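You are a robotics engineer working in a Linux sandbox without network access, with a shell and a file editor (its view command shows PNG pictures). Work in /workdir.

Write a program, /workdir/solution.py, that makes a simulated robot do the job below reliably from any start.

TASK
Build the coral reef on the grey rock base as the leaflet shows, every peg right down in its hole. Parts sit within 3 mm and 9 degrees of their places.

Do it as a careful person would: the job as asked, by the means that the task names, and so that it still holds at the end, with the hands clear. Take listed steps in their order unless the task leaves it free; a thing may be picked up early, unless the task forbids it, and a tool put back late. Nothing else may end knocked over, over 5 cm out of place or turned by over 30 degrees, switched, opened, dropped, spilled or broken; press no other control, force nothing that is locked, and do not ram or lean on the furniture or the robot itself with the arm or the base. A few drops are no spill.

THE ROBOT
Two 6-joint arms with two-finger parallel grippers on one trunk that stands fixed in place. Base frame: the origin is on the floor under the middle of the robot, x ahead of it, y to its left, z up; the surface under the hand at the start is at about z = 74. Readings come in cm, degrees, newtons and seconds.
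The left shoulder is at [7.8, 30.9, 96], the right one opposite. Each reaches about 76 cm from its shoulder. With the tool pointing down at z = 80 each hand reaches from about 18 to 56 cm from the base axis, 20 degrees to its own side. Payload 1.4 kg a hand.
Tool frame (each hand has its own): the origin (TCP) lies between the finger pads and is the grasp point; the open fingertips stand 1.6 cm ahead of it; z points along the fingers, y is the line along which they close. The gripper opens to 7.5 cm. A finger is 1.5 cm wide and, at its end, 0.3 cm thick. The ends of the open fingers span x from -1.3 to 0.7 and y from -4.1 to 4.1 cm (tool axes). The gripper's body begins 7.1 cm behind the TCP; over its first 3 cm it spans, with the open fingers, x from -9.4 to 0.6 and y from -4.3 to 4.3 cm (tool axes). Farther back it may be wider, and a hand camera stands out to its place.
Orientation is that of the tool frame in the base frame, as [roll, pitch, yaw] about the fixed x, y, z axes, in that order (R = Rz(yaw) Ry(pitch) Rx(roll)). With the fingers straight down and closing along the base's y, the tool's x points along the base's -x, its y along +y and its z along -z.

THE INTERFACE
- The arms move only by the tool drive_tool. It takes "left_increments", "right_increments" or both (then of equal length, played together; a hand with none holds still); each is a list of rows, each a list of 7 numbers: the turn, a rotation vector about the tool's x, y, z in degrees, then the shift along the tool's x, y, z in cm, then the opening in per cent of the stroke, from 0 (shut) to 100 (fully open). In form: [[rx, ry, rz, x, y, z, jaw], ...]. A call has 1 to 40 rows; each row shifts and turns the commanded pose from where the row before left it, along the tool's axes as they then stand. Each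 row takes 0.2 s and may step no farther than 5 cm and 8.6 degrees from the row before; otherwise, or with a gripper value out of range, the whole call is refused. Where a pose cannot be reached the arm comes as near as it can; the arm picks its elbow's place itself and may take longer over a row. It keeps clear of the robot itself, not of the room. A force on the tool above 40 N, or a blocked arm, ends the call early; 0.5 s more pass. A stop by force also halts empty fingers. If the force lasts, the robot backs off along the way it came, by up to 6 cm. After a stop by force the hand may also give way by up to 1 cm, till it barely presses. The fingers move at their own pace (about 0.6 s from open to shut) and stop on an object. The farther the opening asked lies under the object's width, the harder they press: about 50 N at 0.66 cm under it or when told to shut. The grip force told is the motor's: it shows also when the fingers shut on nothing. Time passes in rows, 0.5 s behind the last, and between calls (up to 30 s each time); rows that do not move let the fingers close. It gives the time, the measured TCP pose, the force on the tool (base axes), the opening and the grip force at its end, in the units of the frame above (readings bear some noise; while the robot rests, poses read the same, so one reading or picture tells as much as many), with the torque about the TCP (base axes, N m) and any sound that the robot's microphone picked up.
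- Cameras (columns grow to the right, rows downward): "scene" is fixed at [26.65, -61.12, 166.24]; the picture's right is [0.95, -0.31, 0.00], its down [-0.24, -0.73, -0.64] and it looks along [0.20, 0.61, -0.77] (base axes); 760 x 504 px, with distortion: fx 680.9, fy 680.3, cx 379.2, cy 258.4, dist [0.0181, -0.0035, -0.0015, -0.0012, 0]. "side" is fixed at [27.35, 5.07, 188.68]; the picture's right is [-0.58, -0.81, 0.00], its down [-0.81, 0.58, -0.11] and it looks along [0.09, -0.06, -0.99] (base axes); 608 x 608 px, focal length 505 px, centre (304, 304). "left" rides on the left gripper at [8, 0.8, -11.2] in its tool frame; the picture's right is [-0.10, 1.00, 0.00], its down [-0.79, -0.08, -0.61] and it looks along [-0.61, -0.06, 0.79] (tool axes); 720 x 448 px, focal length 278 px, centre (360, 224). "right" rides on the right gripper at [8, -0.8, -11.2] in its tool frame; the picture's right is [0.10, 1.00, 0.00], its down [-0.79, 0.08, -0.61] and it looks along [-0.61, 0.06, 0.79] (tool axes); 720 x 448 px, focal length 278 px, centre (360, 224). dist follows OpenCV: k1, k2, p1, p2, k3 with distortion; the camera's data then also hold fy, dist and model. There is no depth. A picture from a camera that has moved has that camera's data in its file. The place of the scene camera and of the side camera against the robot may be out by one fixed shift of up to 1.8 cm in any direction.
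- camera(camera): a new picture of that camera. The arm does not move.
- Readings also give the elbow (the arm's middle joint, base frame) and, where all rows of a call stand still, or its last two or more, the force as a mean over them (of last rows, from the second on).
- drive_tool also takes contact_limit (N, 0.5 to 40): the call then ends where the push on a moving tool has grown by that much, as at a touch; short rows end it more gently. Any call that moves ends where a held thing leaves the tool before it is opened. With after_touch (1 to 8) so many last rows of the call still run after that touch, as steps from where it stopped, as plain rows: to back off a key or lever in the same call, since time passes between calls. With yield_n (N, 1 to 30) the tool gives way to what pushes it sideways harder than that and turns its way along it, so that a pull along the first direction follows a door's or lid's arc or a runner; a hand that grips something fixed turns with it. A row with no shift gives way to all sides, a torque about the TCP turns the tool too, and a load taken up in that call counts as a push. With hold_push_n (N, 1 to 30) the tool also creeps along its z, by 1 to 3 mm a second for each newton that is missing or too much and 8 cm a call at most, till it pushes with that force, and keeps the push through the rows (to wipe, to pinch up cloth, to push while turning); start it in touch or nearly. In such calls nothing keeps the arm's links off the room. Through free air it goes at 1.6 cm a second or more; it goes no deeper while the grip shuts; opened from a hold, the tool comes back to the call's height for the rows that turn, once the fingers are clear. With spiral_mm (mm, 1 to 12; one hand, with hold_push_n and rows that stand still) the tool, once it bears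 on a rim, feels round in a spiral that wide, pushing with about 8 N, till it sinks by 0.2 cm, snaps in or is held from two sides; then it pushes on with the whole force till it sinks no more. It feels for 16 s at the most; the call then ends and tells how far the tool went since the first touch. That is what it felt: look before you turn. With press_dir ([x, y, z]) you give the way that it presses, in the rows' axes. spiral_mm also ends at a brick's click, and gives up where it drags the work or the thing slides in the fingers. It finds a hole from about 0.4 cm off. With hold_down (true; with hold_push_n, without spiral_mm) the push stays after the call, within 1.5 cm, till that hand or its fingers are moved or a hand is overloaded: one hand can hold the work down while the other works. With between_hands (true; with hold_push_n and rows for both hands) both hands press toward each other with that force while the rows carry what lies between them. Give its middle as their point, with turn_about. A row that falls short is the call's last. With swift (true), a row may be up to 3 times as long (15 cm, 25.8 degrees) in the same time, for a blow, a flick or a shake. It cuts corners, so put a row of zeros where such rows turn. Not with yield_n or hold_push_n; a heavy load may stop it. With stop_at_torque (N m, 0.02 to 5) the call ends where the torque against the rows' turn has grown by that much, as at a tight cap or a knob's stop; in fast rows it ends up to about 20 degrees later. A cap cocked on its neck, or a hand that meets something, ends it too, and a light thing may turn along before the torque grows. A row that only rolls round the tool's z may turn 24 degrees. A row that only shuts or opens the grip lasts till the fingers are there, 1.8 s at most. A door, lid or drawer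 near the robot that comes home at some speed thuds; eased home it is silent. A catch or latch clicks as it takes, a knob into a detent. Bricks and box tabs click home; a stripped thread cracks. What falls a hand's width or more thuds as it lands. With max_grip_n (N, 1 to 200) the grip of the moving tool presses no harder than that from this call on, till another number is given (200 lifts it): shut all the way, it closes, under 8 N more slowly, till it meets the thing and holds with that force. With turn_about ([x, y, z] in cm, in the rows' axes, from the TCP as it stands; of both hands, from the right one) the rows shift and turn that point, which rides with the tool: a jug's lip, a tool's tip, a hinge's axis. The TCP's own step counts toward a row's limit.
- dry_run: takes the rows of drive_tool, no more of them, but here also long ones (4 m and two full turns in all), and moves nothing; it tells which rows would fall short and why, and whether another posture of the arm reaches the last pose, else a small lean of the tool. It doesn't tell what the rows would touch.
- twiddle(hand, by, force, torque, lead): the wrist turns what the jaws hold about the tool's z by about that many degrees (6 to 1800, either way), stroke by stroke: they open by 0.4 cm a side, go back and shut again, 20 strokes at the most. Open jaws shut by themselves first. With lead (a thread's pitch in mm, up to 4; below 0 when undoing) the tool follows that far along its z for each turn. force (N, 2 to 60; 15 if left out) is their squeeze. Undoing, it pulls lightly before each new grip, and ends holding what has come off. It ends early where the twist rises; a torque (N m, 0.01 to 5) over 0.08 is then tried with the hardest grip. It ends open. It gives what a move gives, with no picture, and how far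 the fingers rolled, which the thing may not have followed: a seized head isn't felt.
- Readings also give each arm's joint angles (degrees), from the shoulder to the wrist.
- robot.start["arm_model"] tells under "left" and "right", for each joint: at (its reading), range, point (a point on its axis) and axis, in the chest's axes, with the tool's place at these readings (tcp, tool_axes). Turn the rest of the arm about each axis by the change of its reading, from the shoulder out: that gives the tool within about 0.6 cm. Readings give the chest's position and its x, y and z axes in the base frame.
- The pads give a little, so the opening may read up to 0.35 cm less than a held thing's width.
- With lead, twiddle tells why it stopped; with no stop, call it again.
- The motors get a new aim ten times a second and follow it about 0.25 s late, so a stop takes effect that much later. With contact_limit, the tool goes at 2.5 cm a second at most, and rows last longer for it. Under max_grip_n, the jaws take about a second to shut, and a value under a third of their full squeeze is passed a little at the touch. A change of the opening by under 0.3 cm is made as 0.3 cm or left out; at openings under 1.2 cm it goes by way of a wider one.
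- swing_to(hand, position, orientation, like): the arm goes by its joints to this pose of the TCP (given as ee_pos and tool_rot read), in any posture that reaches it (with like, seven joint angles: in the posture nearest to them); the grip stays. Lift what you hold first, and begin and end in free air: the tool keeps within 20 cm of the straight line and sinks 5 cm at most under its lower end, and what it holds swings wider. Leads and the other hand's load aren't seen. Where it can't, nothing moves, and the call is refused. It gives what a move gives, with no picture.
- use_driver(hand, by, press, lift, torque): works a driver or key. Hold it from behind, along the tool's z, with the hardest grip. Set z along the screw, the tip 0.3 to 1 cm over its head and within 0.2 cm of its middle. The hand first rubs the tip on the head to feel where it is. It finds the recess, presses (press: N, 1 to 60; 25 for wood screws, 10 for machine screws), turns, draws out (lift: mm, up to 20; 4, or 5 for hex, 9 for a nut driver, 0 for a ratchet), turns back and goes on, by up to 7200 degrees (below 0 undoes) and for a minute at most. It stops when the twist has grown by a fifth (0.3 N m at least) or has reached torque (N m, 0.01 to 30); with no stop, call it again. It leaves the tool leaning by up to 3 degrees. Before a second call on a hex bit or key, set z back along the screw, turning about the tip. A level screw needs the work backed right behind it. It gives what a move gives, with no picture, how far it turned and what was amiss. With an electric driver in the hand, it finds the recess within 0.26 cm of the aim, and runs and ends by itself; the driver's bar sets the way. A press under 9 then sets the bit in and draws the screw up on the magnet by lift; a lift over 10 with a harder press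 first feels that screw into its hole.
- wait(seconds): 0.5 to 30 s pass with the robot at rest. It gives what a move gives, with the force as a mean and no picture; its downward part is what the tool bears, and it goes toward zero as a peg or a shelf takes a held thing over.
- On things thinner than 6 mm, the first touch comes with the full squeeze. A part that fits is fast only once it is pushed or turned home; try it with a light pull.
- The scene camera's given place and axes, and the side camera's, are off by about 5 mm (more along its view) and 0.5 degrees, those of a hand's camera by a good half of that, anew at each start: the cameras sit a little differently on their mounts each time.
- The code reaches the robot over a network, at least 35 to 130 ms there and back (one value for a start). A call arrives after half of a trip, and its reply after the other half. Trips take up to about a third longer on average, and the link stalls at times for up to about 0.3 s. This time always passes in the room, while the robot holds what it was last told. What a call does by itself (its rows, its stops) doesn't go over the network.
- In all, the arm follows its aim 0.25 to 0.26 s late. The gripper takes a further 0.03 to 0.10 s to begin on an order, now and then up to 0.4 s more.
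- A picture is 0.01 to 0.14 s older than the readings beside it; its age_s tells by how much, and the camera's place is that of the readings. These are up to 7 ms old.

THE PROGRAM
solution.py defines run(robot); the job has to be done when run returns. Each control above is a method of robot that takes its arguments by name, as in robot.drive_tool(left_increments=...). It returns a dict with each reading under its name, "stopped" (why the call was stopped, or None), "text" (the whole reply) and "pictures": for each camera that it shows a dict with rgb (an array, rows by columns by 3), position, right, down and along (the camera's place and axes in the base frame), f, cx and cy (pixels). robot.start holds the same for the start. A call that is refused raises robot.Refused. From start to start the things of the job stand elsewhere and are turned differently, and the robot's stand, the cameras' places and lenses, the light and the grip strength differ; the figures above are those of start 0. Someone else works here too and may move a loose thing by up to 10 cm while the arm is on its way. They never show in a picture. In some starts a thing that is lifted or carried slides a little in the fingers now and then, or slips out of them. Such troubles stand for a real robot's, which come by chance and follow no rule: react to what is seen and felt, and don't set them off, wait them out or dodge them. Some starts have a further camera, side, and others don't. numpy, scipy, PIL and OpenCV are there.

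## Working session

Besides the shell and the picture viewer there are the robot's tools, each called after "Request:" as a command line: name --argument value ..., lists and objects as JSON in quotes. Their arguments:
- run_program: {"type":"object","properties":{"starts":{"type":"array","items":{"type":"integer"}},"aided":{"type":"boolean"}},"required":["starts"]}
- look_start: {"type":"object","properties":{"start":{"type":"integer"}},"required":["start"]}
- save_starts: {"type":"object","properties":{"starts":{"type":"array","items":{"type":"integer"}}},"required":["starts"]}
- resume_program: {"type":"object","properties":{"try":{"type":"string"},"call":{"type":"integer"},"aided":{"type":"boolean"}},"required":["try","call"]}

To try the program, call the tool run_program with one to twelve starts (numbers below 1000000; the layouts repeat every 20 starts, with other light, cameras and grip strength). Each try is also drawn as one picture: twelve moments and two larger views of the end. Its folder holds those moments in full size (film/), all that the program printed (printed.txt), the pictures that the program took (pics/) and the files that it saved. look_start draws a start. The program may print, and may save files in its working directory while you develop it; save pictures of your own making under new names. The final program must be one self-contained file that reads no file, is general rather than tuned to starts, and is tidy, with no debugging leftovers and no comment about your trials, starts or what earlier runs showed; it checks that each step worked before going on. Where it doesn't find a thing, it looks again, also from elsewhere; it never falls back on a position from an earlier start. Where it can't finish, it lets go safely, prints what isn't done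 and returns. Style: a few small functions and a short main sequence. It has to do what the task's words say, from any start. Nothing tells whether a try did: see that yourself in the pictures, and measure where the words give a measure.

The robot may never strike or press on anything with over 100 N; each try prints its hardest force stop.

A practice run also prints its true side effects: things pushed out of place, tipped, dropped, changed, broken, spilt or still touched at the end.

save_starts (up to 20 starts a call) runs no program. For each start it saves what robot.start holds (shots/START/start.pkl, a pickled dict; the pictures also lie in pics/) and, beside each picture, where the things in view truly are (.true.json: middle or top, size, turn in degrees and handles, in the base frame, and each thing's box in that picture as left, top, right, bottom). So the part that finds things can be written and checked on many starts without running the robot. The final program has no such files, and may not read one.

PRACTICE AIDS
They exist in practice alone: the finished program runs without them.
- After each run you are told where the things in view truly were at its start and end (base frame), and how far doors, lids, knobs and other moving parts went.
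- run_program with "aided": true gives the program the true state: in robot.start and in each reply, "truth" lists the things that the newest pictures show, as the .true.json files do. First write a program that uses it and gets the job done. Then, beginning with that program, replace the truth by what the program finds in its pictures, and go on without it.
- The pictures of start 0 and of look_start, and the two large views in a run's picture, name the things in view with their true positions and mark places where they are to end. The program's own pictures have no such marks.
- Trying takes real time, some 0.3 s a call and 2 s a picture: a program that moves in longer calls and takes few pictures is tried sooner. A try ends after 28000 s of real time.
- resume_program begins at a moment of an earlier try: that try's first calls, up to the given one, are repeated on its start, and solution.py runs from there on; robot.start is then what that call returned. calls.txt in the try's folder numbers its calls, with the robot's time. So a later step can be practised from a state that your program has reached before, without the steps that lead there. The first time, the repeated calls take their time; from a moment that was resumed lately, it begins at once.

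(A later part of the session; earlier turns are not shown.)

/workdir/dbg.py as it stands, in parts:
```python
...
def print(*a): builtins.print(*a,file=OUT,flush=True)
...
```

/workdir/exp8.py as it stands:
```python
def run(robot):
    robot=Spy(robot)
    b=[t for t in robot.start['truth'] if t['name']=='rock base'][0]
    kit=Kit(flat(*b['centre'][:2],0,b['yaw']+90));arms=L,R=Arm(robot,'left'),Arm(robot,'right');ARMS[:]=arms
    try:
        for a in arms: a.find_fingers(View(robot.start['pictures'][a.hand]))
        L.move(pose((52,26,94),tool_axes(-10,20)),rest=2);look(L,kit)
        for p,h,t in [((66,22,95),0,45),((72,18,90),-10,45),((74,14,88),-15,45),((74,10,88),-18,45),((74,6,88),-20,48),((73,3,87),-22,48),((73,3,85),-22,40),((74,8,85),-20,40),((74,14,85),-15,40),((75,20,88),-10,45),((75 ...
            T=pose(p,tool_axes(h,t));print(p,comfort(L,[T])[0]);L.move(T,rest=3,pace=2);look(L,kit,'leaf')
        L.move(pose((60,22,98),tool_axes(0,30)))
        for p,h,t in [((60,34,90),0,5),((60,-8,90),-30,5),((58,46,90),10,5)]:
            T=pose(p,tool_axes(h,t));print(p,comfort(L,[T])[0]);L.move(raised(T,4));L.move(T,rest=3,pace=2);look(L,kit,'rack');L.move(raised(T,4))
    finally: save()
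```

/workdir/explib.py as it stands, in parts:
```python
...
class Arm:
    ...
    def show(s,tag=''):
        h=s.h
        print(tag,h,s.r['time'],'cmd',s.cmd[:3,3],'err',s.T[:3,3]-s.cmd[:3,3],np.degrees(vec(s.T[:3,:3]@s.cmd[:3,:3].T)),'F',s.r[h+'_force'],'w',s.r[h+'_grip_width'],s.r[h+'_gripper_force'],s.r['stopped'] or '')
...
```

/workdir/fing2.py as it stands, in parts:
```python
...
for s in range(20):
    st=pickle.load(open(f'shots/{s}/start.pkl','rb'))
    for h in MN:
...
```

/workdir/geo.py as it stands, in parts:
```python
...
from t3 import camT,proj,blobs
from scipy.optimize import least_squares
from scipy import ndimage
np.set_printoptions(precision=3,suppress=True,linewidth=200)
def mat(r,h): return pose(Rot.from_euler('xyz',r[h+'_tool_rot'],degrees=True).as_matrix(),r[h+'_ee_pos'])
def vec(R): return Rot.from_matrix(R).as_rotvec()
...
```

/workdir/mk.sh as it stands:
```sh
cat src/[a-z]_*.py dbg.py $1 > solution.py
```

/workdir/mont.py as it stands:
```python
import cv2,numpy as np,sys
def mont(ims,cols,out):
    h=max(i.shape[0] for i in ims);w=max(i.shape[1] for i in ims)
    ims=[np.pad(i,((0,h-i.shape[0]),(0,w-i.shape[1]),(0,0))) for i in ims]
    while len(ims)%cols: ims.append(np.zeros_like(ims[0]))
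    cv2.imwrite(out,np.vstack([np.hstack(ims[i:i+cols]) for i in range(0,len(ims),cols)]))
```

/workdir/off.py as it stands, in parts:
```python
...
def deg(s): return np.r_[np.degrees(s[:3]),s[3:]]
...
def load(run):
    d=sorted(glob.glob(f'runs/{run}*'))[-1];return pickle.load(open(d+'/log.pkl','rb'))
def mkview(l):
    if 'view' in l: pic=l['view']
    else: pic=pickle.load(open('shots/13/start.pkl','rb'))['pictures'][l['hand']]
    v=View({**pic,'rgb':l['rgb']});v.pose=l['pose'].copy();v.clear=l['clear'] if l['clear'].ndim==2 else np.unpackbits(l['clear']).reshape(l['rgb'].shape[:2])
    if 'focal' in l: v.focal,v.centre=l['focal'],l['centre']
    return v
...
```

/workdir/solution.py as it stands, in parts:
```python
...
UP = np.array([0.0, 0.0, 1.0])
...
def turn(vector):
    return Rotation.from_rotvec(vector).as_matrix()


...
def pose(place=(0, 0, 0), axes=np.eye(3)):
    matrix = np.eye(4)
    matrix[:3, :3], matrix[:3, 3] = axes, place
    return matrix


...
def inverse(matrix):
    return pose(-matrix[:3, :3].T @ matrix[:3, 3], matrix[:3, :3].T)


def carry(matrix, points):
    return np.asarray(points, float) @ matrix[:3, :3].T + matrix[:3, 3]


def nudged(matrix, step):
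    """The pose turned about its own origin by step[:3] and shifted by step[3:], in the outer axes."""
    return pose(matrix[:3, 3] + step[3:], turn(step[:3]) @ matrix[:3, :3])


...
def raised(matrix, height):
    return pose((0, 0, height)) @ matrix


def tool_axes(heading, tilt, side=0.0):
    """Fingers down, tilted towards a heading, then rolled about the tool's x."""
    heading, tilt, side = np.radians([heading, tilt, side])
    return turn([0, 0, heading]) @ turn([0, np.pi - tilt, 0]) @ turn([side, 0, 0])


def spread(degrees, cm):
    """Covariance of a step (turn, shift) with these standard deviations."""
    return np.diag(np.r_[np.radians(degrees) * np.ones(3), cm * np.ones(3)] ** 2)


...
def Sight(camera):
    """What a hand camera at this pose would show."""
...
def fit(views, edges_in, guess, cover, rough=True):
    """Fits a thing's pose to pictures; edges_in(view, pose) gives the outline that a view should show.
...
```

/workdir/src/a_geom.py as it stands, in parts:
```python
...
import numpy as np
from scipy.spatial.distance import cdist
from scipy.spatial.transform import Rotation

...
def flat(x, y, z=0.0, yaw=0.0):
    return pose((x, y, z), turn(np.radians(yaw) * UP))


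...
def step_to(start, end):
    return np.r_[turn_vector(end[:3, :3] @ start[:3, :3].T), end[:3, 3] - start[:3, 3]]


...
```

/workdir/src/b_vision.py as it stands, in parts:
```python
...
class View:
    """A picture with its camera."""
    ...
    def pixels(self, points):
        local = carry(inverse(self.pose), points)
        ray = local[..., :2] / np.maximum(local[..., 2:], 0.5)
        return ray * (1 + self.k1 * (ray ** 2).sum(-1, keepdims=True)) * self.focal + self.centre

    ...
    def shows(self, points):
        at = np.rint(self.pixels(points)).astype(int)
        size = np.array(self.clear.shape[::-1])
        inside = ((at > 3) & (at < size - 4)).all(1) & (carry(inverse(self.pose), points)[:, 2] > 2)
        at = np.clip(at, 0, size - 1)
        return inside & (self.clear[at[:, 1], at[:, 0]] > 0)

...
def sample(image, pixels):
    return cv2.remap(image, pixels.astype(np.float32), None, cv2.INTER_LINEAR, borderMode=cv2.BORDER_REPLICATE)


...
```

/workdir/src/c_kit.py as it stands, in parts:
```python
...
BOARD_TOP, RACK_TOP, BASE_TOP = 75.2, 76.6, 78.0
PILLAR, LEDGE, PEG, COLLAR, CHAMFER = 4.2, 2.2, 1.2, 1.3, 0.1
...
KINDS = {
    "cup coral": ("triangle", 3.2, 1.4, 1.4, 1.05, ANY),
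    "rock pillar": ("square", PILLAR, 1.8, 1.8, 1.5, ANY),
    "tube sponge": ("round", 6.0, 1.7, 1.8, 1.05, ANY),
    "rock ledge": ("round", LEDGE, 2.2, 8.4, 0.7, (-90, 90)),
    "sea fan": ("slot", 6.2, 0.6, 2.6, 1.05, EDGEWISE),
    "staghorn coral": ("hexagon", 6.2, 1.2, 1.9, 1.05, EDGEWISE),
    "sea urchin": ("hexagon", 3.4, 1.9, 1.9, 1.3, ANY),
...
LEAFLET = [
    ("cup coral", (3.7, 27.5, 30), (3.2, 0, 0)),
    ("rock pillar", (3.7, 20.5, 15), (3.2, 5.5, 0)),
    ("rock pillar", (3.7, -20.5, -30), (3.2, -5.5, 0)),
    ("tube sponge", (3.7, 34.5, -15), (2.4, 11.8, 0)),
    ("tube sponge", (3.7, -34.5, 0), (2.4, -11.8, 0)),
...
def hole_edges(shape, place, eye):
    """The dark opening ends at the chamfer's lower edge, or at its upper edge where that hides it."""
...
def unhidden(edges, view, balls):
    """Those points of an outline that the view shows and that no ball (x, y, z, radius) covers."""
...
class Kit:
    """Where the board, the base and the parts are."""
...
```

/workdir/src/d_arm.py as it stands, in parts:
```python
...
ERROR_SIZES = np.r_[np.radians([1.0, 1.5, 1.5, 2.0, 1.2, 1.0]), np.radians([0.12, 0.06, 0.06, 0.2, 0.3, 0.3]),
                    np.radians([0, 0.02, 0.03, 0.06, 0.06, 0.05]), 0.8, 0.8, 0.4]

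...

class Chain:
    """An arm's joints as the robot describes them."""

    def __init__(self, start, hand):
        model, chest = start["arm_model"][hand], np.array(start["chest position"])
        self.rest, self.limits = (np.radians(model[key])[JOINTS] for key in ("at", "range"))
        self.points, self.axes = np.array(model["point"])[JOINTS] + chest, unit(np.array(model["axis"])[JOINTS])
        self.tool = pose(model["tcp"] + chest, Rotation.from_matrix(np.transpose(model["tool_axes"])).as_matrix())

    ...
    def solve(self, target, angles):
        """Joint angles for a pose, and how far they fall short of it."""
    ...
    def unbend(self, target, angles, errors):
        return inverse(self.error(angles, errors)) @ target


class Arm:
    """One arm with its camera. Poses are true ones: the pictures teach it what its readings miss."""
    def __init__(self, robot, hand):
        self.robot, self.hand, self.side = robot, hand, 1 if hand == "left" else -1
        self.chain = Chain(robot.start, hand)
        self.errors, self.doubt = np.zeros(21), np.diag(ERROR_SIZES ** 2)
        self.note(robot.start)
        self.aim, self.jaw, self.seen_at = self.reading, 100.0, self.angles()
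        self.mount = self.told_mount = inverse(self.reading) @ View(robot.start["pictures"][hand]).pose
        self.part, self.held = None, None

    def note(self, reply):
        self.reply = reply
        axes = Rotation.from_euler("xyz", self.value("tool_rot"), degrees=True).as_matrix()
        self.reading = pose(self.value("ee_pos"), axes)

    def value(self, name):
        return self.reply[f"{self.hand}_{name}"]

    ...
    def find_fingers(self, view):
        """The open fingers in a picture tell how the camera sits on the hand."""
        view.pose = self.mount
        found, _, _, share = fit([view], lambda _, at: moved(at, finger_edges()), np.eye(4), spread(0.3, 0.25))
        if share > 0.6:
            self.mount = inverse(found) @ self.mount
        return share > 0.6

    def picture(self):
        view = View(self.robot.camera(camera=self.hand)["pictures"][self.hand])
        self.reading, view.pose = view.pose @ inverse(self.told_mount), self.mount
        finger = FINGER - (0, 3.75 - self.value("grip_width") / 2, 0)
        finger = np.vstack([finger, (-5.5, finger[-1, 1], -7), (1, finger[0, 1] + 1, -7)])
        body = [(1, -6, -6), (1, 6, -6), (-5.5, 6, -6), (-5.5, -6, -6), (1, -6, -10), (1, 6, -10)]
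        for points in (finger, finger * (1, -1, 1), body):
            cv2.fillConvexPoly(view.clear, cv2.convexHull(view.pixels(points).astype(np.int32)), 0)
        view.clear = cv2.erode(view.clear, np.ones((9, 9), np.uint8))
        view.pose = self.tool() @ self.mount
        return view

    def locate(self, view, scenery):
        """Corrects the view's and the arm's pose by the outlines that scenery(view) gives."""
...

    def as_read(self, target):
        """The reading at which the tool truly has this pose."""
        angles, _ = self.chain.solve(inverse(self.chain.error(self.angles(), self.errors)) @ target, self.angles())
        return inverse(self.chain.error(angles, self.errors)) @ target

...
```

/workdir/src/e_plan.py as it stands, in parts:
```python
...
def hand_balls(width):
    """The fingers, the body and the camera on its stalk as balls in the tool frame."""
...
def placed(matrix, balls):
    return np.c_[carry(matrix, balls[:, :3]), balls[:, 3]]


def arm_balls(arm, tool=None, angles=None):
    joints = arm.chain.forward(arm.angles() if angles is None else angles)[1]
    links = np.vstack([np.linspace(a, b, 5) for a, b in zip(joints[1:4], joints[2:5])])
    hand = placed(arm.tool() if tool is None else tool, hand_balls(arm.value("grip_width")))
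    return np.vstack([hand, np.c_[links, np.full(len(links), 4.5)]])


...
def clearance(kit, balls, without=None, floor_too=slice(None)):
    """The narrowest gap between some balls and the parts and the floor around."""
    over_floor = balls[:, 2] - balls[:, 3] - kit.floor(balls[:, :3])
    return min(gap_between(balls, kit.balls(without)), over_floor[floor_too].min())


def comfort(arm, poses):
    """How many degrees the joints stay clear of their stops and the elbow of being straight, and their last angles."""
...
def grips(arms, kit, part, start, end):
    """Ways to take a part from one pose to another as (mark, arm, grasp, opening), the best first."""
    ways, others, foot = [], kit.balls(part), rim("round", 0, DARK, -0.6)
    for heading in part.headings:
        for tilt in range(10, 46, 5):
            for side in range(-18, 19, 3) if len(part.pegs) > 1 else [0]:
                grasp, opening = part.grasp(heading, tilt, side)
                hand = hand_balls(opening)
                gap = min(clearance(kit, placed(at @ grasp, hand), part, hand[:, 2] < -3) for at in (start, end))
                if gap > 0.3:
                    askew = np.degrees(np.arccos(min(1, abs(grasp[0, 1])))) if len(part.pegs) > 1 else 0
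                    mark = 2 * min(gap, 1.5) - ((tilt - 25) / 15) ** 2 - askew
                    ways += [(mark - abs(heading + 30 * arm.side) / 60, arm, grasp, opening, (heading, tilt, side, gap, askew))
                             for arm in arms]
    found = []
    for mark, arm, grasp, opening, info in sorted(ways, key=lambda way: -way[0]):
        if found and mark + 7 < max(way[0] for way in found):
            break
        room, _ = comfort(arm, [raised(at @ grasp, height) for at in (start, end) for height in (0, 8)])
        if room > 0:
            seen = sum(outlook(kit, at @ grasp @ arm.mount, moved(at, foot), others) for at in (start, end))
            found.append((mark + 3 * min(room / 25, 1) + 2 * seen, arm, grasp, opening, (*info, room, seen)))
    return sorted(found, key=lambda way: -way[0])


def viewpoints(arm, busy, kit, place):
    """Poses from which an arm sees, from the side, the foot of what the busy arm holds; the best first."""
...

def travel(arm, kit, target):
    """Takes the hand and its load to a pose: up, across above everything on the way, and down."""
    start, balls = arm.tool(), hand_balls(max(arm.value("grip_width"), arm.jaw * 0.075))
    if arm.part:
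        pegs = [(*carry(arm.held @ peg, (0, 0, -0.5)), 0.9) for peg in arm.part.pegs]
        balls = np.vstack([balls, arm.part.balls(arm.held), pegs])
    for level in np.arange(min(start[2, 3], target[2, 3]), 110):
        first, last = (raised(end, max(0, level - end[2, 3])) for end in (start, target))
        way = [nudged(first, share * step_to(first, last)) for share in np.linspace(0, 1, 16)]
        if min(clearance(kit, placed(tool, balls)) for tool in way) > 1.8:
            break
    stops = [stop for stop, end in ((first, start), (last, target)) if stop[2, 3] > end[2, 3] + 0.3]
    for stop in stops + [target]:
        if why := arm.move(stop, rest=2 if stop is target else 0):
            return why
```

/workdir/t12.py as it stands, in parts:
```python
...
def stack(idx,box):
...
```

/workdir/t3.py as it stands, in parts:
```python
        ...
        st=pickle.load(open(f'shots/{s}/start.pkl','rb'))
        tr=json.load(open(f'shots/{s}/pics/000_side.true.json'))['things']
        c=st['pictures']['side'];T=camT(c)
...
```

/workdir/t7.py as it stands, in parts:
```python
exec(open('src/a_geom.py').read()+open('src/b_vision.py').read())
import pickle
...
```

View /workdir/v/a.png

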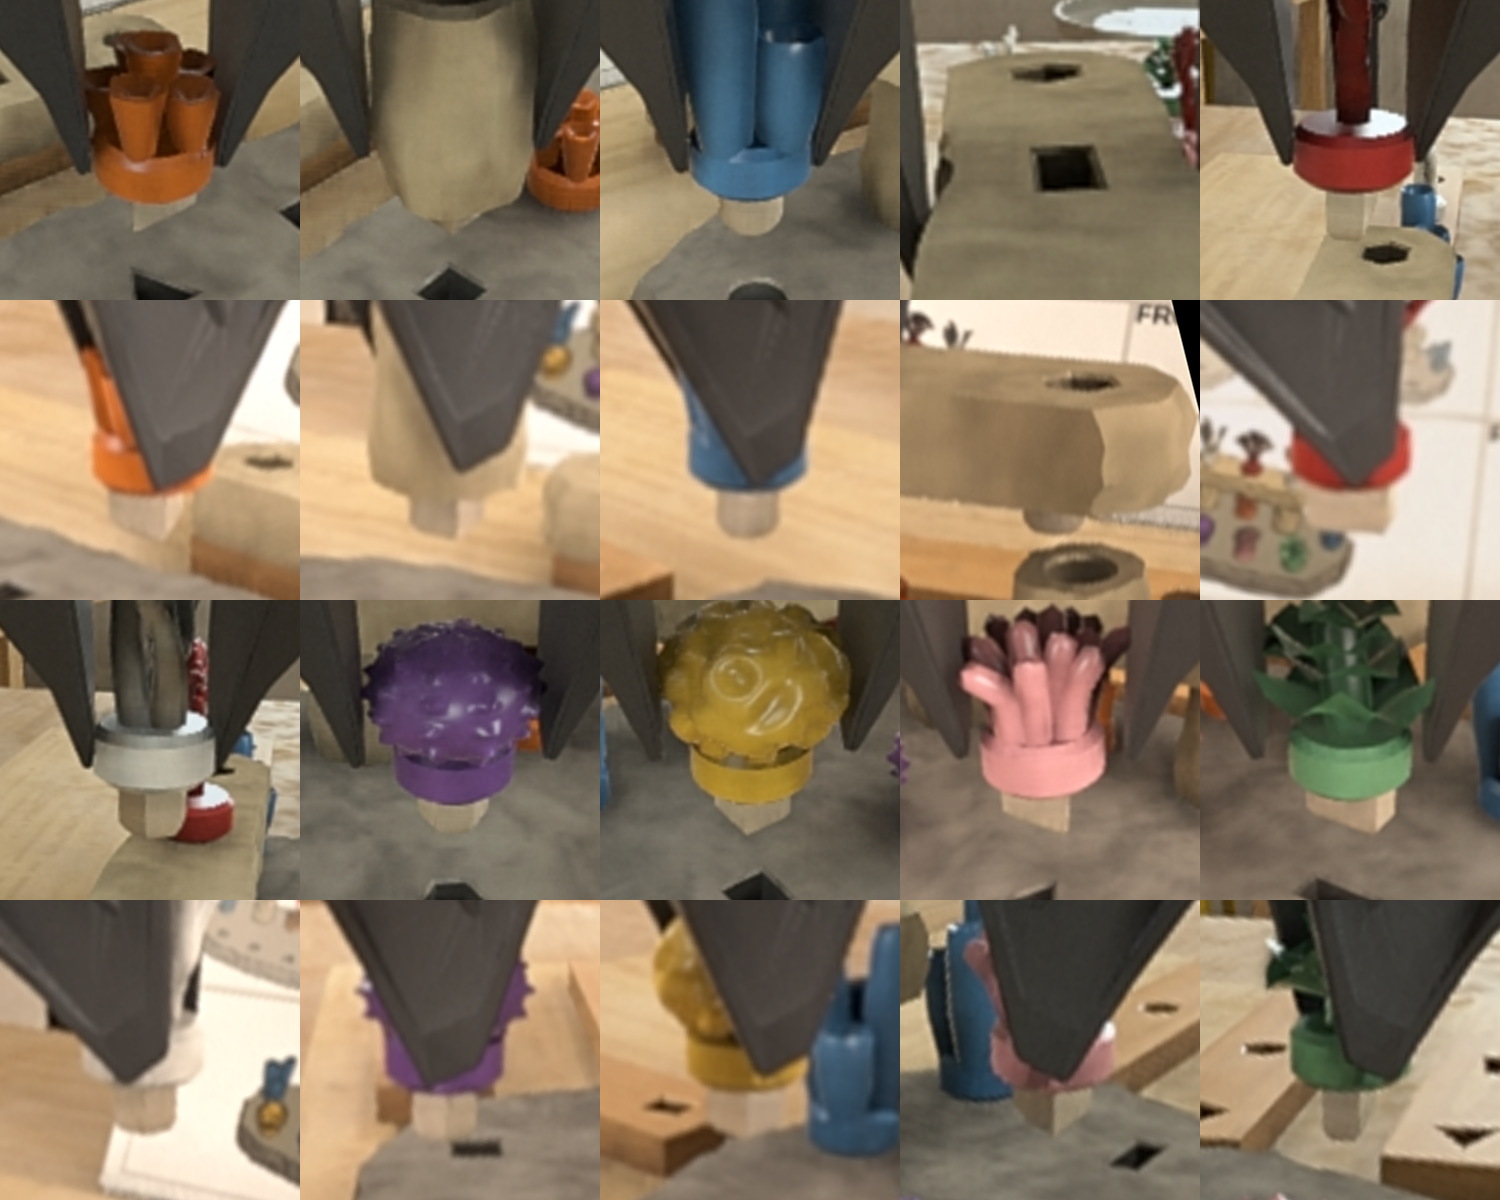

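```bash
cd /workdir && cp -r src src_v7 && python3 - <<'EOF'
import re
def sub(f,a,b,n=1):
    s=open(f).read();assert a in s,(f,a);open(f,'w').write(s.replace(a,b,n))
sub('src/a_geom.py','from scipy.spatial.distance import cdist\n','from scipy.optimize import least_squares\nfrom scipy.spatial import cKDTree\nfrom scipy.spatial.distance import cdist\n')
s=open('src/c_kit.py').read().rstrip()+'''


def dark_spots(view):
    """The darkest hole-sized spots that a picture shows, laid on the level of the base's top."""
    grid = np.mgrid[25:80:0.2, -45:55:0.2, BASE_TOP:BASE_TOP + 1][..., 0].transpose(1, 2, 0)
    level, window = sample(view.log.mean(2), view.pixels(grid)), np.ones((11, 11))
    depth = cv2.GaussianBlur(cv2.morphologyEx(level, cv2.MORPH_BLACKHAT, window), (0, 0), 2)
    depth *= view.shows(grid.reshape(-1, 3)).reshape(depth.shape)
    peaks = (depth == cv2.dilate(depth, window)) & (depth > 0.25)
    return grid[peaks][np.argsort(-depth[peaks])[:36]]


def find_base(view):
    """The base's pose by the pattern of its holes, with the holes seen and their pixels; None if it doesn't show."""
    holes = np.array([(x, y, BASE_TOP) for _, _, (x, y, height) in LEAFLET if not height])
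    spots = dark_spots(view)
    seen, known = spots[:, :2] @ (1, 1j), holes[:, :2] @ (1, 1j)
    one, two = np.nonzero(np.triu(abs(known[:, None] - known) > 10))
    factor = (seen[:, None, None] - seen[:, None]) / (known[one] - known[two])
    first, second, pair = np.nonzero(abs(abs(factor) - 1) < 0.12)
    if not len(pair):
        return None
    laid = seen[first, None] + factor[first, second, pair, None] * (known - known[one[pair], None])
    laid, tree = np.stack([laid.real, laid.imag], -1), cKDTree(spots[:, :2])
    laid = laid[np.minimum(tree.query(laid)[0], 1).sum(1).argmin()]
    for reach in (1.0, 0.8, 0.45):
        miss, nearest = tree.query(laid)
        hit = miss < reach
        laid = holes @ np.linalg.lstsq(holes[hit], spots[nearest[hit], :2], rcond=None)[0]
    if hit.sum() < 7:
        return None
    factor, middle = np.polyfit(known[hit], seen[nearest[hit]], 1)
    return flat(middle.real, middle.imag, 0, np.angle(factor, deg=True)), holes[hit], view.pixels(spots[nearest[hit]])


'''
open('src/c_kit.py','w').write(s)
EOF
cat > t14.py <<'EOF'
exec(open('off.py').read())
import json
def rep(r,B): return 'None' if r is None else f"{len(r[1])} {deg(step_to(B,r[0]))[2:5].round(1)}"
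for s in range(20):
    d=pickle.load(open(f'shots/{s}/start.pkl','rb'));T=json.load(open(f'shots/{s}/pics/000_side.true.json'));T=T if isinstance(T,list) else T['things']
    b=[t for t in T if t['name']=='rock base'][0];B=flat(*b['centre'][:2],0,b['yaw']+90)
    print(s,*[rep(find_base(View(d['pictures'][c])),B).ljust(20) for c in ('side','scene','left','right')])
for s in (0,1,3,4,6,7,8,9,10,11,12,14):
    L=load(f'009_start{s}');row=[]
    for l in L[:2]:
        v=mkview(l);v.pose=l['read']@l['mount'];row.append(rep(find_base(v),l['base']))
    print(row)
EOF
python3 t14.py
```

```text
0 9 [0.6 0.4 0.6]      9 [-0.   0.7 -0.2]   7 [0.9 2.4 0.7]      7 [-2.6  3.9  0.2]  
1 9 [-0.   0.3  1.6]   9 [-0.2  0.   1.1]   None                 None                
2 9 [-0.4  0.4 -0.1]   9 [-0.4  1.1 -0.6]   7 [-3.5 -4.1  1.2]   None                
3 9 [-0.  -0.9 -0.4]   8 [0.3 0.2 0. ]      7 [ 0.5  0.7 -0.5]   8 [-5.8  3.  -1.1]  
4 9 [-0.5 -1.5  0.7]   9 [ 0.2 -1.9 -0.3]   8 [ 0.7 -2.  -0.1]   7 [ 0.8 -1.4 -1.7]  
5 9 [ 0.1 -0.4  0.7]   7 [ 0.1 -0.4  0.6]   7 [-2.4 -3.2  2.9]   9 [-1.1  0.4  0.3]  
6 9 [-0.1  0.1  0.6]   9 [-1.1 -1.1 -1. ]   7 [1.4 2.1 0.7]      None                
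7 9 [0.2 0.6 0.9]      9 [ 0.7 -0.1  0.8]   7 [4.  0.4 1.8]      8 [-2.9  0.7 -4.1]  
8 9 [ 0.1 -0.4 -0.7]   9 [ 0.4 -0.6 -2.2]   None                 None                
9 9 [-0.2  0.5 -0. ]   8 [0.1 2.3 0.1]      7 [ 1.8  1.1 -1.7]   8 [-6.2  1.6 -2.3]  
10 9 [ 0.3 -0.9  0.4]   9 [ 0.3 -1.3  0.3]   8 [-4.  -4.1 -0.9]   9 [-4.   5.5 -3.6]  
11 9 [0.1 0.2 1.3]      None                 9 [-4.5 -3.6  1.2]   None                
12 9 [ 0.2  0.6 -0. ]   9 [0.2 1.  1.3]      None                 None                
13 9 [-0.1  0.  -1. ]   None                 None                 None                
14 9 [ 0.3 -1.3 -0.4]   9 [ 0.5 -0.7 -0.3]   7 [1.9 3.2 0.6]      8 [-2.  -0.7 -1.8]  
15 9 [-0.4 -1.1 -0.3]   None                 7 [-1.6  0.8  2.5]   None                
16 9 [ 0.2 -1.5  0.6]   9 [0.  0.1 1.2]      8 [ 0.5  0.  -3.7]   None                
17 9 [-0.2 -1.2  0.3]   9 [-0.1 -0.5  1.8]   7 [-1.2 -2.8  3.1]   8 [-3.2  3.4  2. ]  
18 9 [-0.3 -1.3 -0.7]   None                 7 [-0.  -1.5  0.5]   None                
19 9 [ 0.  -0.8 -0.2]   None                 7 [-2.6 -0.7  1.7]   7 [-0.1  2.   2.8]  
['9 [-2.7  1.1  1.9]', '9 [ 1.1  1.4 -1.3]']
['9 [-1.7  0.  -0.2]', '9 [ 2.1  1.6 -1.5]']
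['9 [-3.6  0.1 -0.6]', '9 [-0.2  0.2 -0.7]']
['9 [ 0.4 -0.   0.8]', '9 [-1.  -0.9  0.5]']
['8 [1.3 1.5 3.1]', '9 [ 1.6  0.8 -1.1]']
['9 [-2.3  1.   0.6]', '8 [ 4.2  0.1 -0.6]']
['9 [ 0.4 -0.6  0.8]', '9 [ 3.2  2.5 -2. ]']
['9 [-5.7  1.4  1.5]', '8 [ 0.5 -0.2 -0.7]']
['None', '7 [-5.  -1.3  1.4]']
['8 [-2.3  0.7 -0.9]', '8 [-3.5 -0.8  1.5]']
['9 [2.3 0.8 2.2]', '9 [-2.6  1.1 -0.7]']
['9 [-1.7  0.  -0.2]', '9 [ 2.1  1.6 -1.5]']
```

```bash
cd /workdir && python3 - <<'EOF'
def sub(f,a,b,n=1):
    s=open(f).read();assert a in s,(f,a);open(f,'w').write(s.replace(a,b,n))
f='src/d_arm.py'
s=open(f).read()
i=s.index('    def as_read(self, target):')
s=s[:i]+'''    def anchor(self, view, points, pixels):
        """Learns the errors afresh from known points and where a view shows them."""
        def misses(scaled):
            view.pose = self.tool(scaled * ERROR_SIZES) @ self.mount
            return np.r_[(view.pixels(points) - pixels).ravel() / 2, scaled]

        best = least_squares(misses, np.zeros(21))
        self.errors, self.seen_at = best.x * ERROR_SIZES, self.angles()
        self.doubt = np.linalg.inv(best.jac.T @ best.jac) * np.outer(ERROR_SIZES, ERROR_SIZES)

    def shift(self, step, pace=3.0, rest=1, **options):
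        """Eases the hand on by a step (turn, shift) in base axes, at about pace cm a row."""
        spin, shift = np.reshape(step, (2, 3)) @ self.reading[:3, :3]
        count = int(max(np.linalg.norm(shift), 33 * np.linalg.norm(spin)) / pace) + 1
        done = np.sin(np.linspace(0, np.pi / 2, count + 1)) ** 2
        rows = [[*np.degrees(spin * share), *(share * shift @ turn(spin * before)), self.jaw]
                for before, share in zip(done, np.diff(done))] + [[0, 0, 0, 0, 0, 0, self.jaw]] * rest
        for first in range(0, len(rows), 40):
            increments = {f"{self.hand}_increments": np.array(rows[first:first + 40], float).tolist()}
            self.note(self.robot.drive_tool(**increments, **options))
            if self.reply["stopped"]:
                raise Setback(self.reply["stopped"])

    def move(self, target, **options):
        angles, _ = self.chain.solve(self.chain.unbend(target, self.angles(), self.errors), self.angles())
        self.shift(step_to(self.reading, self.chain.unbend(target, angles, self.errors)), **options)

    def grip(self, width, force=200):
        self.jaw = float(np.clip(width / 7.5 * 100, 0, 100))
        self.shift(np.zeros(6), rest=2, max_grip_n=force)


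'''
s=s.replace('0.8, 0.8, 0.4]','1.5, 1.5, 0.4]')
s=s.replace('''        self.aim, self.jaw, self.seen_at = self.reading, 100.0, self.angles()
''','''        self.jaw, self.seen_at = 100.0, self.angles()
        self.park = pose((33, 42 * self.side, 98), tool_axes(0, 10))
''')
s=s.replace('self.part, self.held = None, None','self.other = self.part = self.held = None')
s=s.replace('class Chain:','''class Setback(Exception):
    """A step did not come off."""


class Chain:''')
open(f,'w').write(s)
f='src/c_kit.py'
sub(f,'"sea fan": ("slot", 6.2, 0.6, 2.6, 1.05','"sea fan": ("slot", 6.2, 0.6, 2.6, 1.2')
sub(f,'6.2, 1.2, 1.9, 1.05','6.2, 1.2, 1.9, 1.2')
sub(f,'3.2, 1.4, 1.4, 1.05','3.2, 1.4, 1.4, 1.1')
sub(f,'6.0, 1.7, 1.8, 1.05','6.0, 1.7, 1.8, 1.1')
f='src/e_plan.py'
sub(f,'if room > 0:','if room > 8:')
s=open(f).read()
i=s.index('def travel(')
s=s[:i]+'''def travel(arm, kit, target):
    """Takes the hand and its load to a pose: up, across above everything on the way, and down."""
    start, balls = arm.tool(), hand_balls(max(arm.value("grip_width"), arm.jaw * 0.075))
    if np.linalg.norm(step_to(start, target) * (10, 10, 10, 1, 1, 1)) < 1.5:
        return
    if arm.part:
        pegs = [(*carry(arm.held @ peg, (0, 0, -0.5)), 0.9) for peg in arm.part.pegs]
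        balls = np.vstack([balls, arm.part.balls(arm.held), pegs])
    for level in np.arange(min(start[2, 3], target[2, 3]), 110):
        first, last = (raised(end, max(0, level - end[2, 3])) for end in (start, target))
        way = [nudged(first, share * step_to(first, last)) for share in np.linspace(0, 1, 16)]
        if min(clearance(kit, placed(tool, balls)) for tool in way) > 1.8:
            break
    stops = [stop for stop, end in ((first, start), (last, target)) if stop[2, 3] > end[2, 3] + 0.3]
    for stop in stops + [target]:
        arm.move(stop, rest=2 if stop is target else 1)


'''
open(f,'w').write(s)
EOF
cat > src/f_work.py <<'EOF'
# ---------------------------------------------------------------- the work

def look(arm, kit):
    """Takes a picture with an arm's camera and corrects the arm's pose by it."""
    view = arm.picture()
    loads = [each.part.balls(each.tool() @ each.held) for each in (arm, arm.other) if each.part]
    balls = np.vstack([kit.balls(), arm_balls(arm.other), *loads])
    view.located = arm.locate(view, lambda view: kit.edges(view, balls))
    return view


def search(robot, arms):
    """Pictures to look for the base in: of the fixed cameras, then from hands held over the table."""
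    fixed = [name for name in ("side", "scene") if name in robot.start["pictures"]]
    yield from (View(robot.start["pictures"][name]) for name in fixed)
    for arm in arms:
        arm.move(arm.park)
    yield from (View(robot.camera(camera=name)["pictures"][name]) for name in fixed)
    for arm in arms:
        for y in (15, 30, 0):
            arm.move(pose((44, y * arm.side, 98), tool_axes(0, 12)), rest=2)
            yield arm.picture()
        arm.move(arm.park)


def find_kit(robot, arms):
    for view in search(robot, arms):
        if found := find_base(view):
            return Kit(found[0])
    raise Setback("the rock base is nowhere to be seen")


def get_bearings(arm, kit):
    """Shows an arm the base, so that it learns how far off its readings are."""
    travel(arm.other, kit, arm.other.park)
    for x, y, z, heading, tilt in ((-4, 12, 92, 12, 20), (-6, 20, 93, 25, 25), (-7, 8, 96, 5, 22), (-9, 14, 91, 20, 20)):
        travel(arm, kit, kit.base @ pose((x, y * arm.side, z), tool_axes(-heading * arm.side, tilt)))
        view = arm.picture()
        if found := find_base(view):
            arm.anchor(view, carry(kit.base, found[1]), found[2])
            if look(arm, kit).located:
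                return
    raise Setback(f"the {arm.hand} hand's camera does not find the base")


def follow(arm, target, heights):
    """Leads the tool through these heights over a pose, making up for what the soft joints fall short."""
    for height in heights:
        arm.shift(step_to(arm.tool(), raised(target, height)) * (0.6, 0.6, 0.6, 0.8, 0.8, 0.8), pace=0.5)
        if np.linalg.norm(step_to(arm.tool(), raised(target, height))[3:]) > 1.3:
            raise Setback("the hand is held up")


def settle(arm, target, within, tries=3):
    for _ in range(tries):
        gap = step_to(arm.tool(), target)
        if np.linalg.norm(gap[3:]) < within and np.linalg.norm(gap[:3]) < 0.1 * within:
            return
        arm.shift(0.8 * gap, pace=1.0)


def rise(arm, start, height):
    """Draws the tool straight up from a pose."""
    for _ in range(9):
        gap = step_to(arm.tool(), raised(start, height))
        if gap[5] < 0.3:
            return
        arm.shift(np.r_[0.5 * gap[:5], min(gap[5] + 0.3, 1.2)], pace=0.4, rest=0)
    raise Setback("the hand does not come up")


def pick(arm, kit, part, grasp, opening):
    seat, ledge = kit.board @ part.seat, len(part.pegs) > 1
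    above, arm.jaw = raised(seat @ grasp, part.height + 2), opening / 0.075
    travel(arm, kit, above)
    look(arm, kit)
    settle(arm, above, 0.4)
    follow(arm, seat @ grasp, np.arange(2, part.height + 1.5, 1.8)[::-1])
    look(arm, kit)
    follow(arm, seat @ grasp, (1.2, 0.5, 0.05))
    settle(arm, seat @ grasp, 0.14)
    arm.grip(0, force=12 if ledge else 200)
    if ledge:
        arm.grip(0, force=12)
    if not 2.1 < arm.value("grip_width") < opening - 1.1:
        raise Setback("the fingers did not close on the part")
    look(arm, kit)
    start = arm.tool()
    arm.part, arm.held, part.state = part, inverse(start) @ seat, "held"
    if ledge:
        rise(arm, start, 1)
        rise(arm, start, 1.7)
        arm.grip(0, force=25)
    rise(arm, start, 3.5 if ledge else 2)
    if ledge:
        arm.grip(0)
        arm.grip(0)
        across, middle = arm.held[:3, 0], carry(arm.held, (0, 0, 1.2))
        twist = np.cross(across, (0, np.sign(across[1]), 0))
        arm.held = pose(middle) @ pose(axes=turn(twist)) @ pose(-middle) @ arm.held
    view = look(arm, kit)
    if ledge:
        measure(arm, [view], spread(4, 0.4))


def measure(arm, views, cover):
    """Finds how the part lies in the hand."""
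    fingers = placed(arm.tool(), hand_balls(arm.value("grip_width")))[:90]

    def holes(view, at):
        edges = [hole_edges(shape, at @ socket, view.pose[:3, 3]) for shape, socket in arm.part.sockets]
        return unhidden(np.vstack(edges), view, fingers)

    found, _, _, share = fit(views, holes, arm.tool() @ arm.held, cover)
    if share > 0.6:
        arm.held = inverse(arm.tool()) @ found


def insert(arm, target):
    """Pushes the pegs down until they sink no more, eases off, and tells how high the part then stands."""
    heights = []
    for _ in range(18):
        gap = step_to(arm.tool(), target)
        heights.append(-gap[5])
        patience = 6 if 0.3 < heights[-1] < PEG - 0.15 else 4
        if heights[-1] < -0.8 or len(heights) >= patience and heights[-patience] - heights[-1] < 0.15:
            break
        arm.shift(np.r_[0, 0, 0, 0.6 * gap[3:5] * (heights[-1] > 0.8), -0.3], pace=0.3)
    arm.shift(np.r_[0, 0, 0, 0.6 * UP], pace=0.3)
    return heights[-1]


def place(arm, kit, part, opening):
    goal = kit.base @ part.goal
    travel(arm, kit, raised(goal, 4) @ inverse(arm.held))
    for _ in range(3):
        views = [look(arm, kit)]
        for _, tool, _ in viewpoints(arm.other, arm, kit, arm.tool() @ arm.held)[:1]:
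            travel(arm.other, kit, tool)
            views.append(look(arm.other, kit))
        if len(part.pegs) > 1:
            measure(arm, views, spread(2, 0.4))
        target = goal @ inverse(arm.held)
        settle(arm, raised(target, 3.6), 0.6)
        follow(arm, target, (3.0, 2.4, 1.9))
        look(arm, kit)
        follow(arm, target, (1.65, 1.4))
        if insert(arm, target) < 0.35:
            break
        rise(arm, target, 4)
    else:
        raise Setback("the peg does not go into its hole")
    arm.grip(opening)
    arm.part, part.state = None, "built"
    look(arm, kit)
    rise(arm, arm.tool(), 2)
    arm.shift(np.r_[0, 0, 0, part.height * UP], pace=1.5)


def build(arms, kit, part):
    for attempt in range(3):
        _, arm, grasp, opening, _ = grips(arms, kit, part, kit.board @ part.seat, kit.base @ part.goal)[0]
        try:
            travel(arm.other, kit, arm.other.park)
            pick(arm, kit, part, raised(grasp, 0.2 * attempt), opening)
            place(arm, kit, part, opening)
            return
        except Setback as why:
            print(f"{part.kind}: {why}")
            arm.grip(opening)
            arm.part = None
            arm.shift(np.r_[0, 0, 0, (part.height + 2) * UP], pace=1.5)
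            if part.state != "rack":
                part.state = "lost"
                return


def run(robot):
    arms = left, right = Arm(robot, "left"), Arm(robot, "right")
    left.other, right.other = right, left
    for arm in arms:
        arm.find_fingers(View(robot.start["pictures"][arm.hand]))
    kit = find_kit(robot, arms)
    for arm in (right, left):
        get_bearings(arm, kit)
    for part in kit.parts:
        build(arms, kit, part)
    for arm in arms:
        travel(arm, kit, arm.park)
    print("not built:", [part.kind for part in kit.parts if part.state != "built"])
EOF
cat > dbg.py <<'EOF'


import pickle,time,sys,builtins,traceback
np.set_printoptions(precision=2,suppress=True,linewidth=220)
OUT=open('out.txt','w')
def dp(*a): builtins.print(*a,file=OUT,flush=True)
def print(*a): dp('PRINT',*a);builtins.print(*a)
LOG=[];TRUTH=[None];KIT=[None];CALLS=[0]
def deg(s): return np.r_[np.degrees(s[:3]),s[3:]]
class Spy:
    def __init__(s,robot): s.r=robot;s.start=robot.start;s.Refused=robot.Refused
    def __getattr__(s,n):
        f=getattr(s.r,n)
        def g(**k):
            r=f(**k);CALLS[0]+=1
            if r.get('truth') and n=='camera': TRUTH[0]=r['truth']
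            if r.get('stopped'): dp('  STOP',CALLS[0],n,r['stopped'])
            odd=[l for l in r.get('text','').split('\n') if not(':' in l and l.split(':')[0].startswith(('time','left_','right_','chest')))]
            if odd and n!='camera': dp('  TEXT',CALLS[0],str(odd)[:300])
            if n=='camera' and k['camera'] in('scene','side'): LOG.append(dict(tag=k['camera'],pic=r['pictures'][k['camera']],truth=r.get('truth')))
            return r
        return g
def truth(part,est):
    c=[t for t in TRUTH[0] or [] if t['name']==part.kind];b=[t for t in TRUTH[0] or [] if t['name']=='rock base']
    if b: KIT.append(flat(*b[0]['centre'][:2],0,b[0]['yaw']+90))
    if not c or len(KIT)<2: return ''
    est=KIT[-1]@inverse(KIT[0].base)@est
    mid=carry(est,[0,0,(part.height-1.2)/2])
    t=min(c,key=lambda t:np.linalg.norm(np.array(t['centre'])-mid))
    return f"true-est {np.array(t['centre'])-mid} yaw {t['yaw']+90-np.degrees(np.arctan2(est[1,0],est[0,0])):.1f} tilt {t['tilt']} (est {np.degrees(np.arccos(min(1,est[2,2]))):.1f})"
def wrap(name,after=None,before=None):
    f=globals()[name]
    def g(*a,**k):
        if before: before(*a,**k)
        r=f(*a,**k)
        if after: after(r,*a,**k)
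        return r
    globals()[name]=g
def _look(view,arm,kit,*_):
    KIT[0]=kit;z=getattr(arm,'last',dict(hits=0,share=0,step=np.zeros(6)));tag=sys._getframe(2).f_code.co_name;a=arm.other;h=arm if arm.part else a
    dp('   look',len(LOG),'c',CALLS[0],tag,arm.hand[0],view.located,z['hits'],'%.2f'%z['share'],'innov',deg(z['step']),'w',arm.value('grip_width'),truth(h.part,h.tool()@h.held) if h.part else '')
    ix=lambda p:kit.parts.index(p) if p else None
    LOG.append(dict(tag=tag,hand=arm.hand,rgb=view.rgb,pose=view.pose.copy(),clear=np.packbits(view.clear),focal=view.focal,centre=view.centre,tool=arm.tool(),read=arm.reading,mount=arm.mount,q=arm.angles(),width=arm.value('grip_width'),force=arm.value('force'),time=arm.reply['time'],errors=arm.errors,
        held=arm.held,part=ix(arm.part),states=[p.state for p in kit.parts],board=kit.board.copy(),base=kit.base.copy(),truth=TRUTH[0],others=[(a.hand,a.tool(),a.held,ix(a.part),arm_balls(a),a.value('grip_width'))],call=CALLS[0]))
wrap('look',_look)
def state(tag,arm,ref): dp('  ',tag,CALLS[0],'F',arm.value('force'),'w',arm.value('grip_width'),'off',deg(step_to(ref,arm.tool())))
wrap('settle',lambda r,arm,t,*a,**k:state('settle',arm,t))
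wrap('insert',lambda r,arm,t,*a,**k:state('down %.2f'%r,arm,t),lambda arm,t,*a,**k:state('hover',arm,t))
wrap('grips',lambda r,arms,kit,part,*a,**k:dp(part.kind,'call',CALLS[0],*([r[0][1].hand,np.array(r[0][-1])] if r else [])))
wrap('find_base',lambda r,v:dp('find_base',r and (len(r[1]),r[0][:2,3],np.degrees(np.arctan2(r[0][1,0],r[0][0,0])))))
H0=[0]
wrap('measure',lambda r,arm,*a,**k:dp('   measure',r,deg(step_to(arm.tool()@H0[0],arm.tool()@arm.held)),truth(arm.part,arm.tool()@arm.held)),lambda arm,*a,**k:H0.__setitem__(0,arm.held))
_run=run
def run(robot):
    try: _run(Spy(robot))
    except BaseException: dp(traceback.format_exc());raise
    finally: pickle.dump(LOG,open('log.pkl','wb'))
EOF
echo "" > none.py; sh mk.sh none.py; python3 -c "import ast;ast.parse(open('solution.py').read())"; cat > t15.py <<'EOF'
exec(open('off.py').read())
st=pickle.load(open('shots/13/start.pkl','rb'))
rb=types.SimpleNamespace(start=st)
holes=np.array([(*g[:2],BASE_TOP) for _,_,g in LEAFLET if g[2]==0])
for hand in('left','right'):
    arm=Arm(rb,hand);kit=Kit(flat(52,15,0,0))
    for x,y,z,h,t in ((-4, 12, 92, 12, 20), (-6, 20, 93, 25, 25), (-7, 8, 96, 5, 22), (-9, 14, 91, 20, 20)):
        T=kit.base@pose((x,y*arm.side,z),tool_axes(-h*arm.side,t))
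        v=Sight(T@arm.mount);P=carry(kit.base,holes);px=v.pixels(P)
        print(hand,comfort(arm,[T])[0],v.shows(P).sum(),px.min(0),px.max(0))
    print([comfort(arm,[pose((44, y * arm.side, 98), tool_axes(0, 12))])[0] for y in(15,30,0)],comfort(arm,[arm.park])[0])
EOF
python3 t15.py
```

```text
left 40.31014269684761 9 [141.2   76.18] [372.87 183.22]
left 42.387768204094684 9 [161.83 118.99] [328.06 208.18]
left 36.75634077066078 9 [189.23  64.02] [403.23 149.1 ]
left 45.37627575819776 7 [196.09 141.3 ] [382.23 227.07]
[np.float64(14.774945879938972), np.float64(19.05953067161343), -99] 20.582898282723654
right -99 9 [345.98  75.3 ] [578.07 182.71]
right 40.644134260037184 9 [390.87 118.33] [557.31 207.79]
right -99 9 [315.53  63.24] [529.92 148.57]
right 32.53815930669321 7 [336.61 140.7 ] [523.04 226.7 ]
[np.float64(14.75592039741019), np.float64(19.067604906886775), -99] 20.595850933972635
```

```bash
cd /workdir && python3 - <<'EOF'
def sub(f,a,b,n=1):
    s=open(f).read();assert a in s,(f,a);open(f,'w').write(s.replace(a,b,n))
sub('src/f_work.py','((-4, 12, 92, 12, 20), (-6, 20, 93, 25, 25), (-7, 8, 96, 5, 22), (-9, 14, 91, 20, 20))','((-6, 15, 92, 18, 22), (-6, 20, 94, 25, 25), (-9, 12, 92, 10, 22), (-4, 22, 92, 35, 22))')
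sub('t15.py','((-4, 12, 92, 12, 20), (-6, 20, 93, 25, 25), (-7, 8, 96, 5, 22), (-9, 14, 91, 20, 20))','((-6, 15, 92, 18, 22), (-6, 20, 94, 25, 25), (-9, 12, 92, 10, 22), (-4, 22, 92, 35, 22))')
sub('src/f_work.py','for y in (15, 30, 0):','for y in (15, 30):')
EOF
python3 t15.py; sh mk.sh none.py
```

```text
left 44.02257122680135 9 [159.05 107.01] [358.41 203.39]
left 40.19817462402286 9 [164.06 111.72] [328.15 202.37]
left 47.032133690111635 9 [174.9  119.84] [380.66 198.43]
left 34.70162143009254 7 [181.87 143.58] [321.97 234.01]
[np.float64(14.774945879938972), np.float64(19.05953067161343), -99] 20.582898282723654
right 30.767857762459126 9 [360.47 106.28] [560.14 202.95]
right 38.44054905244778 9 [390.77 111.06] [555.07 201.97]
right 28.298389055925142 9 [338.18 119.19] [544.28 197.99]
right 36.375238511976114 7 [396.98 142.98] [537.24 233.67]
[np.float64(14.75592039741019), np.float64(19.067604906886775), -99] 20.595850933972635
```

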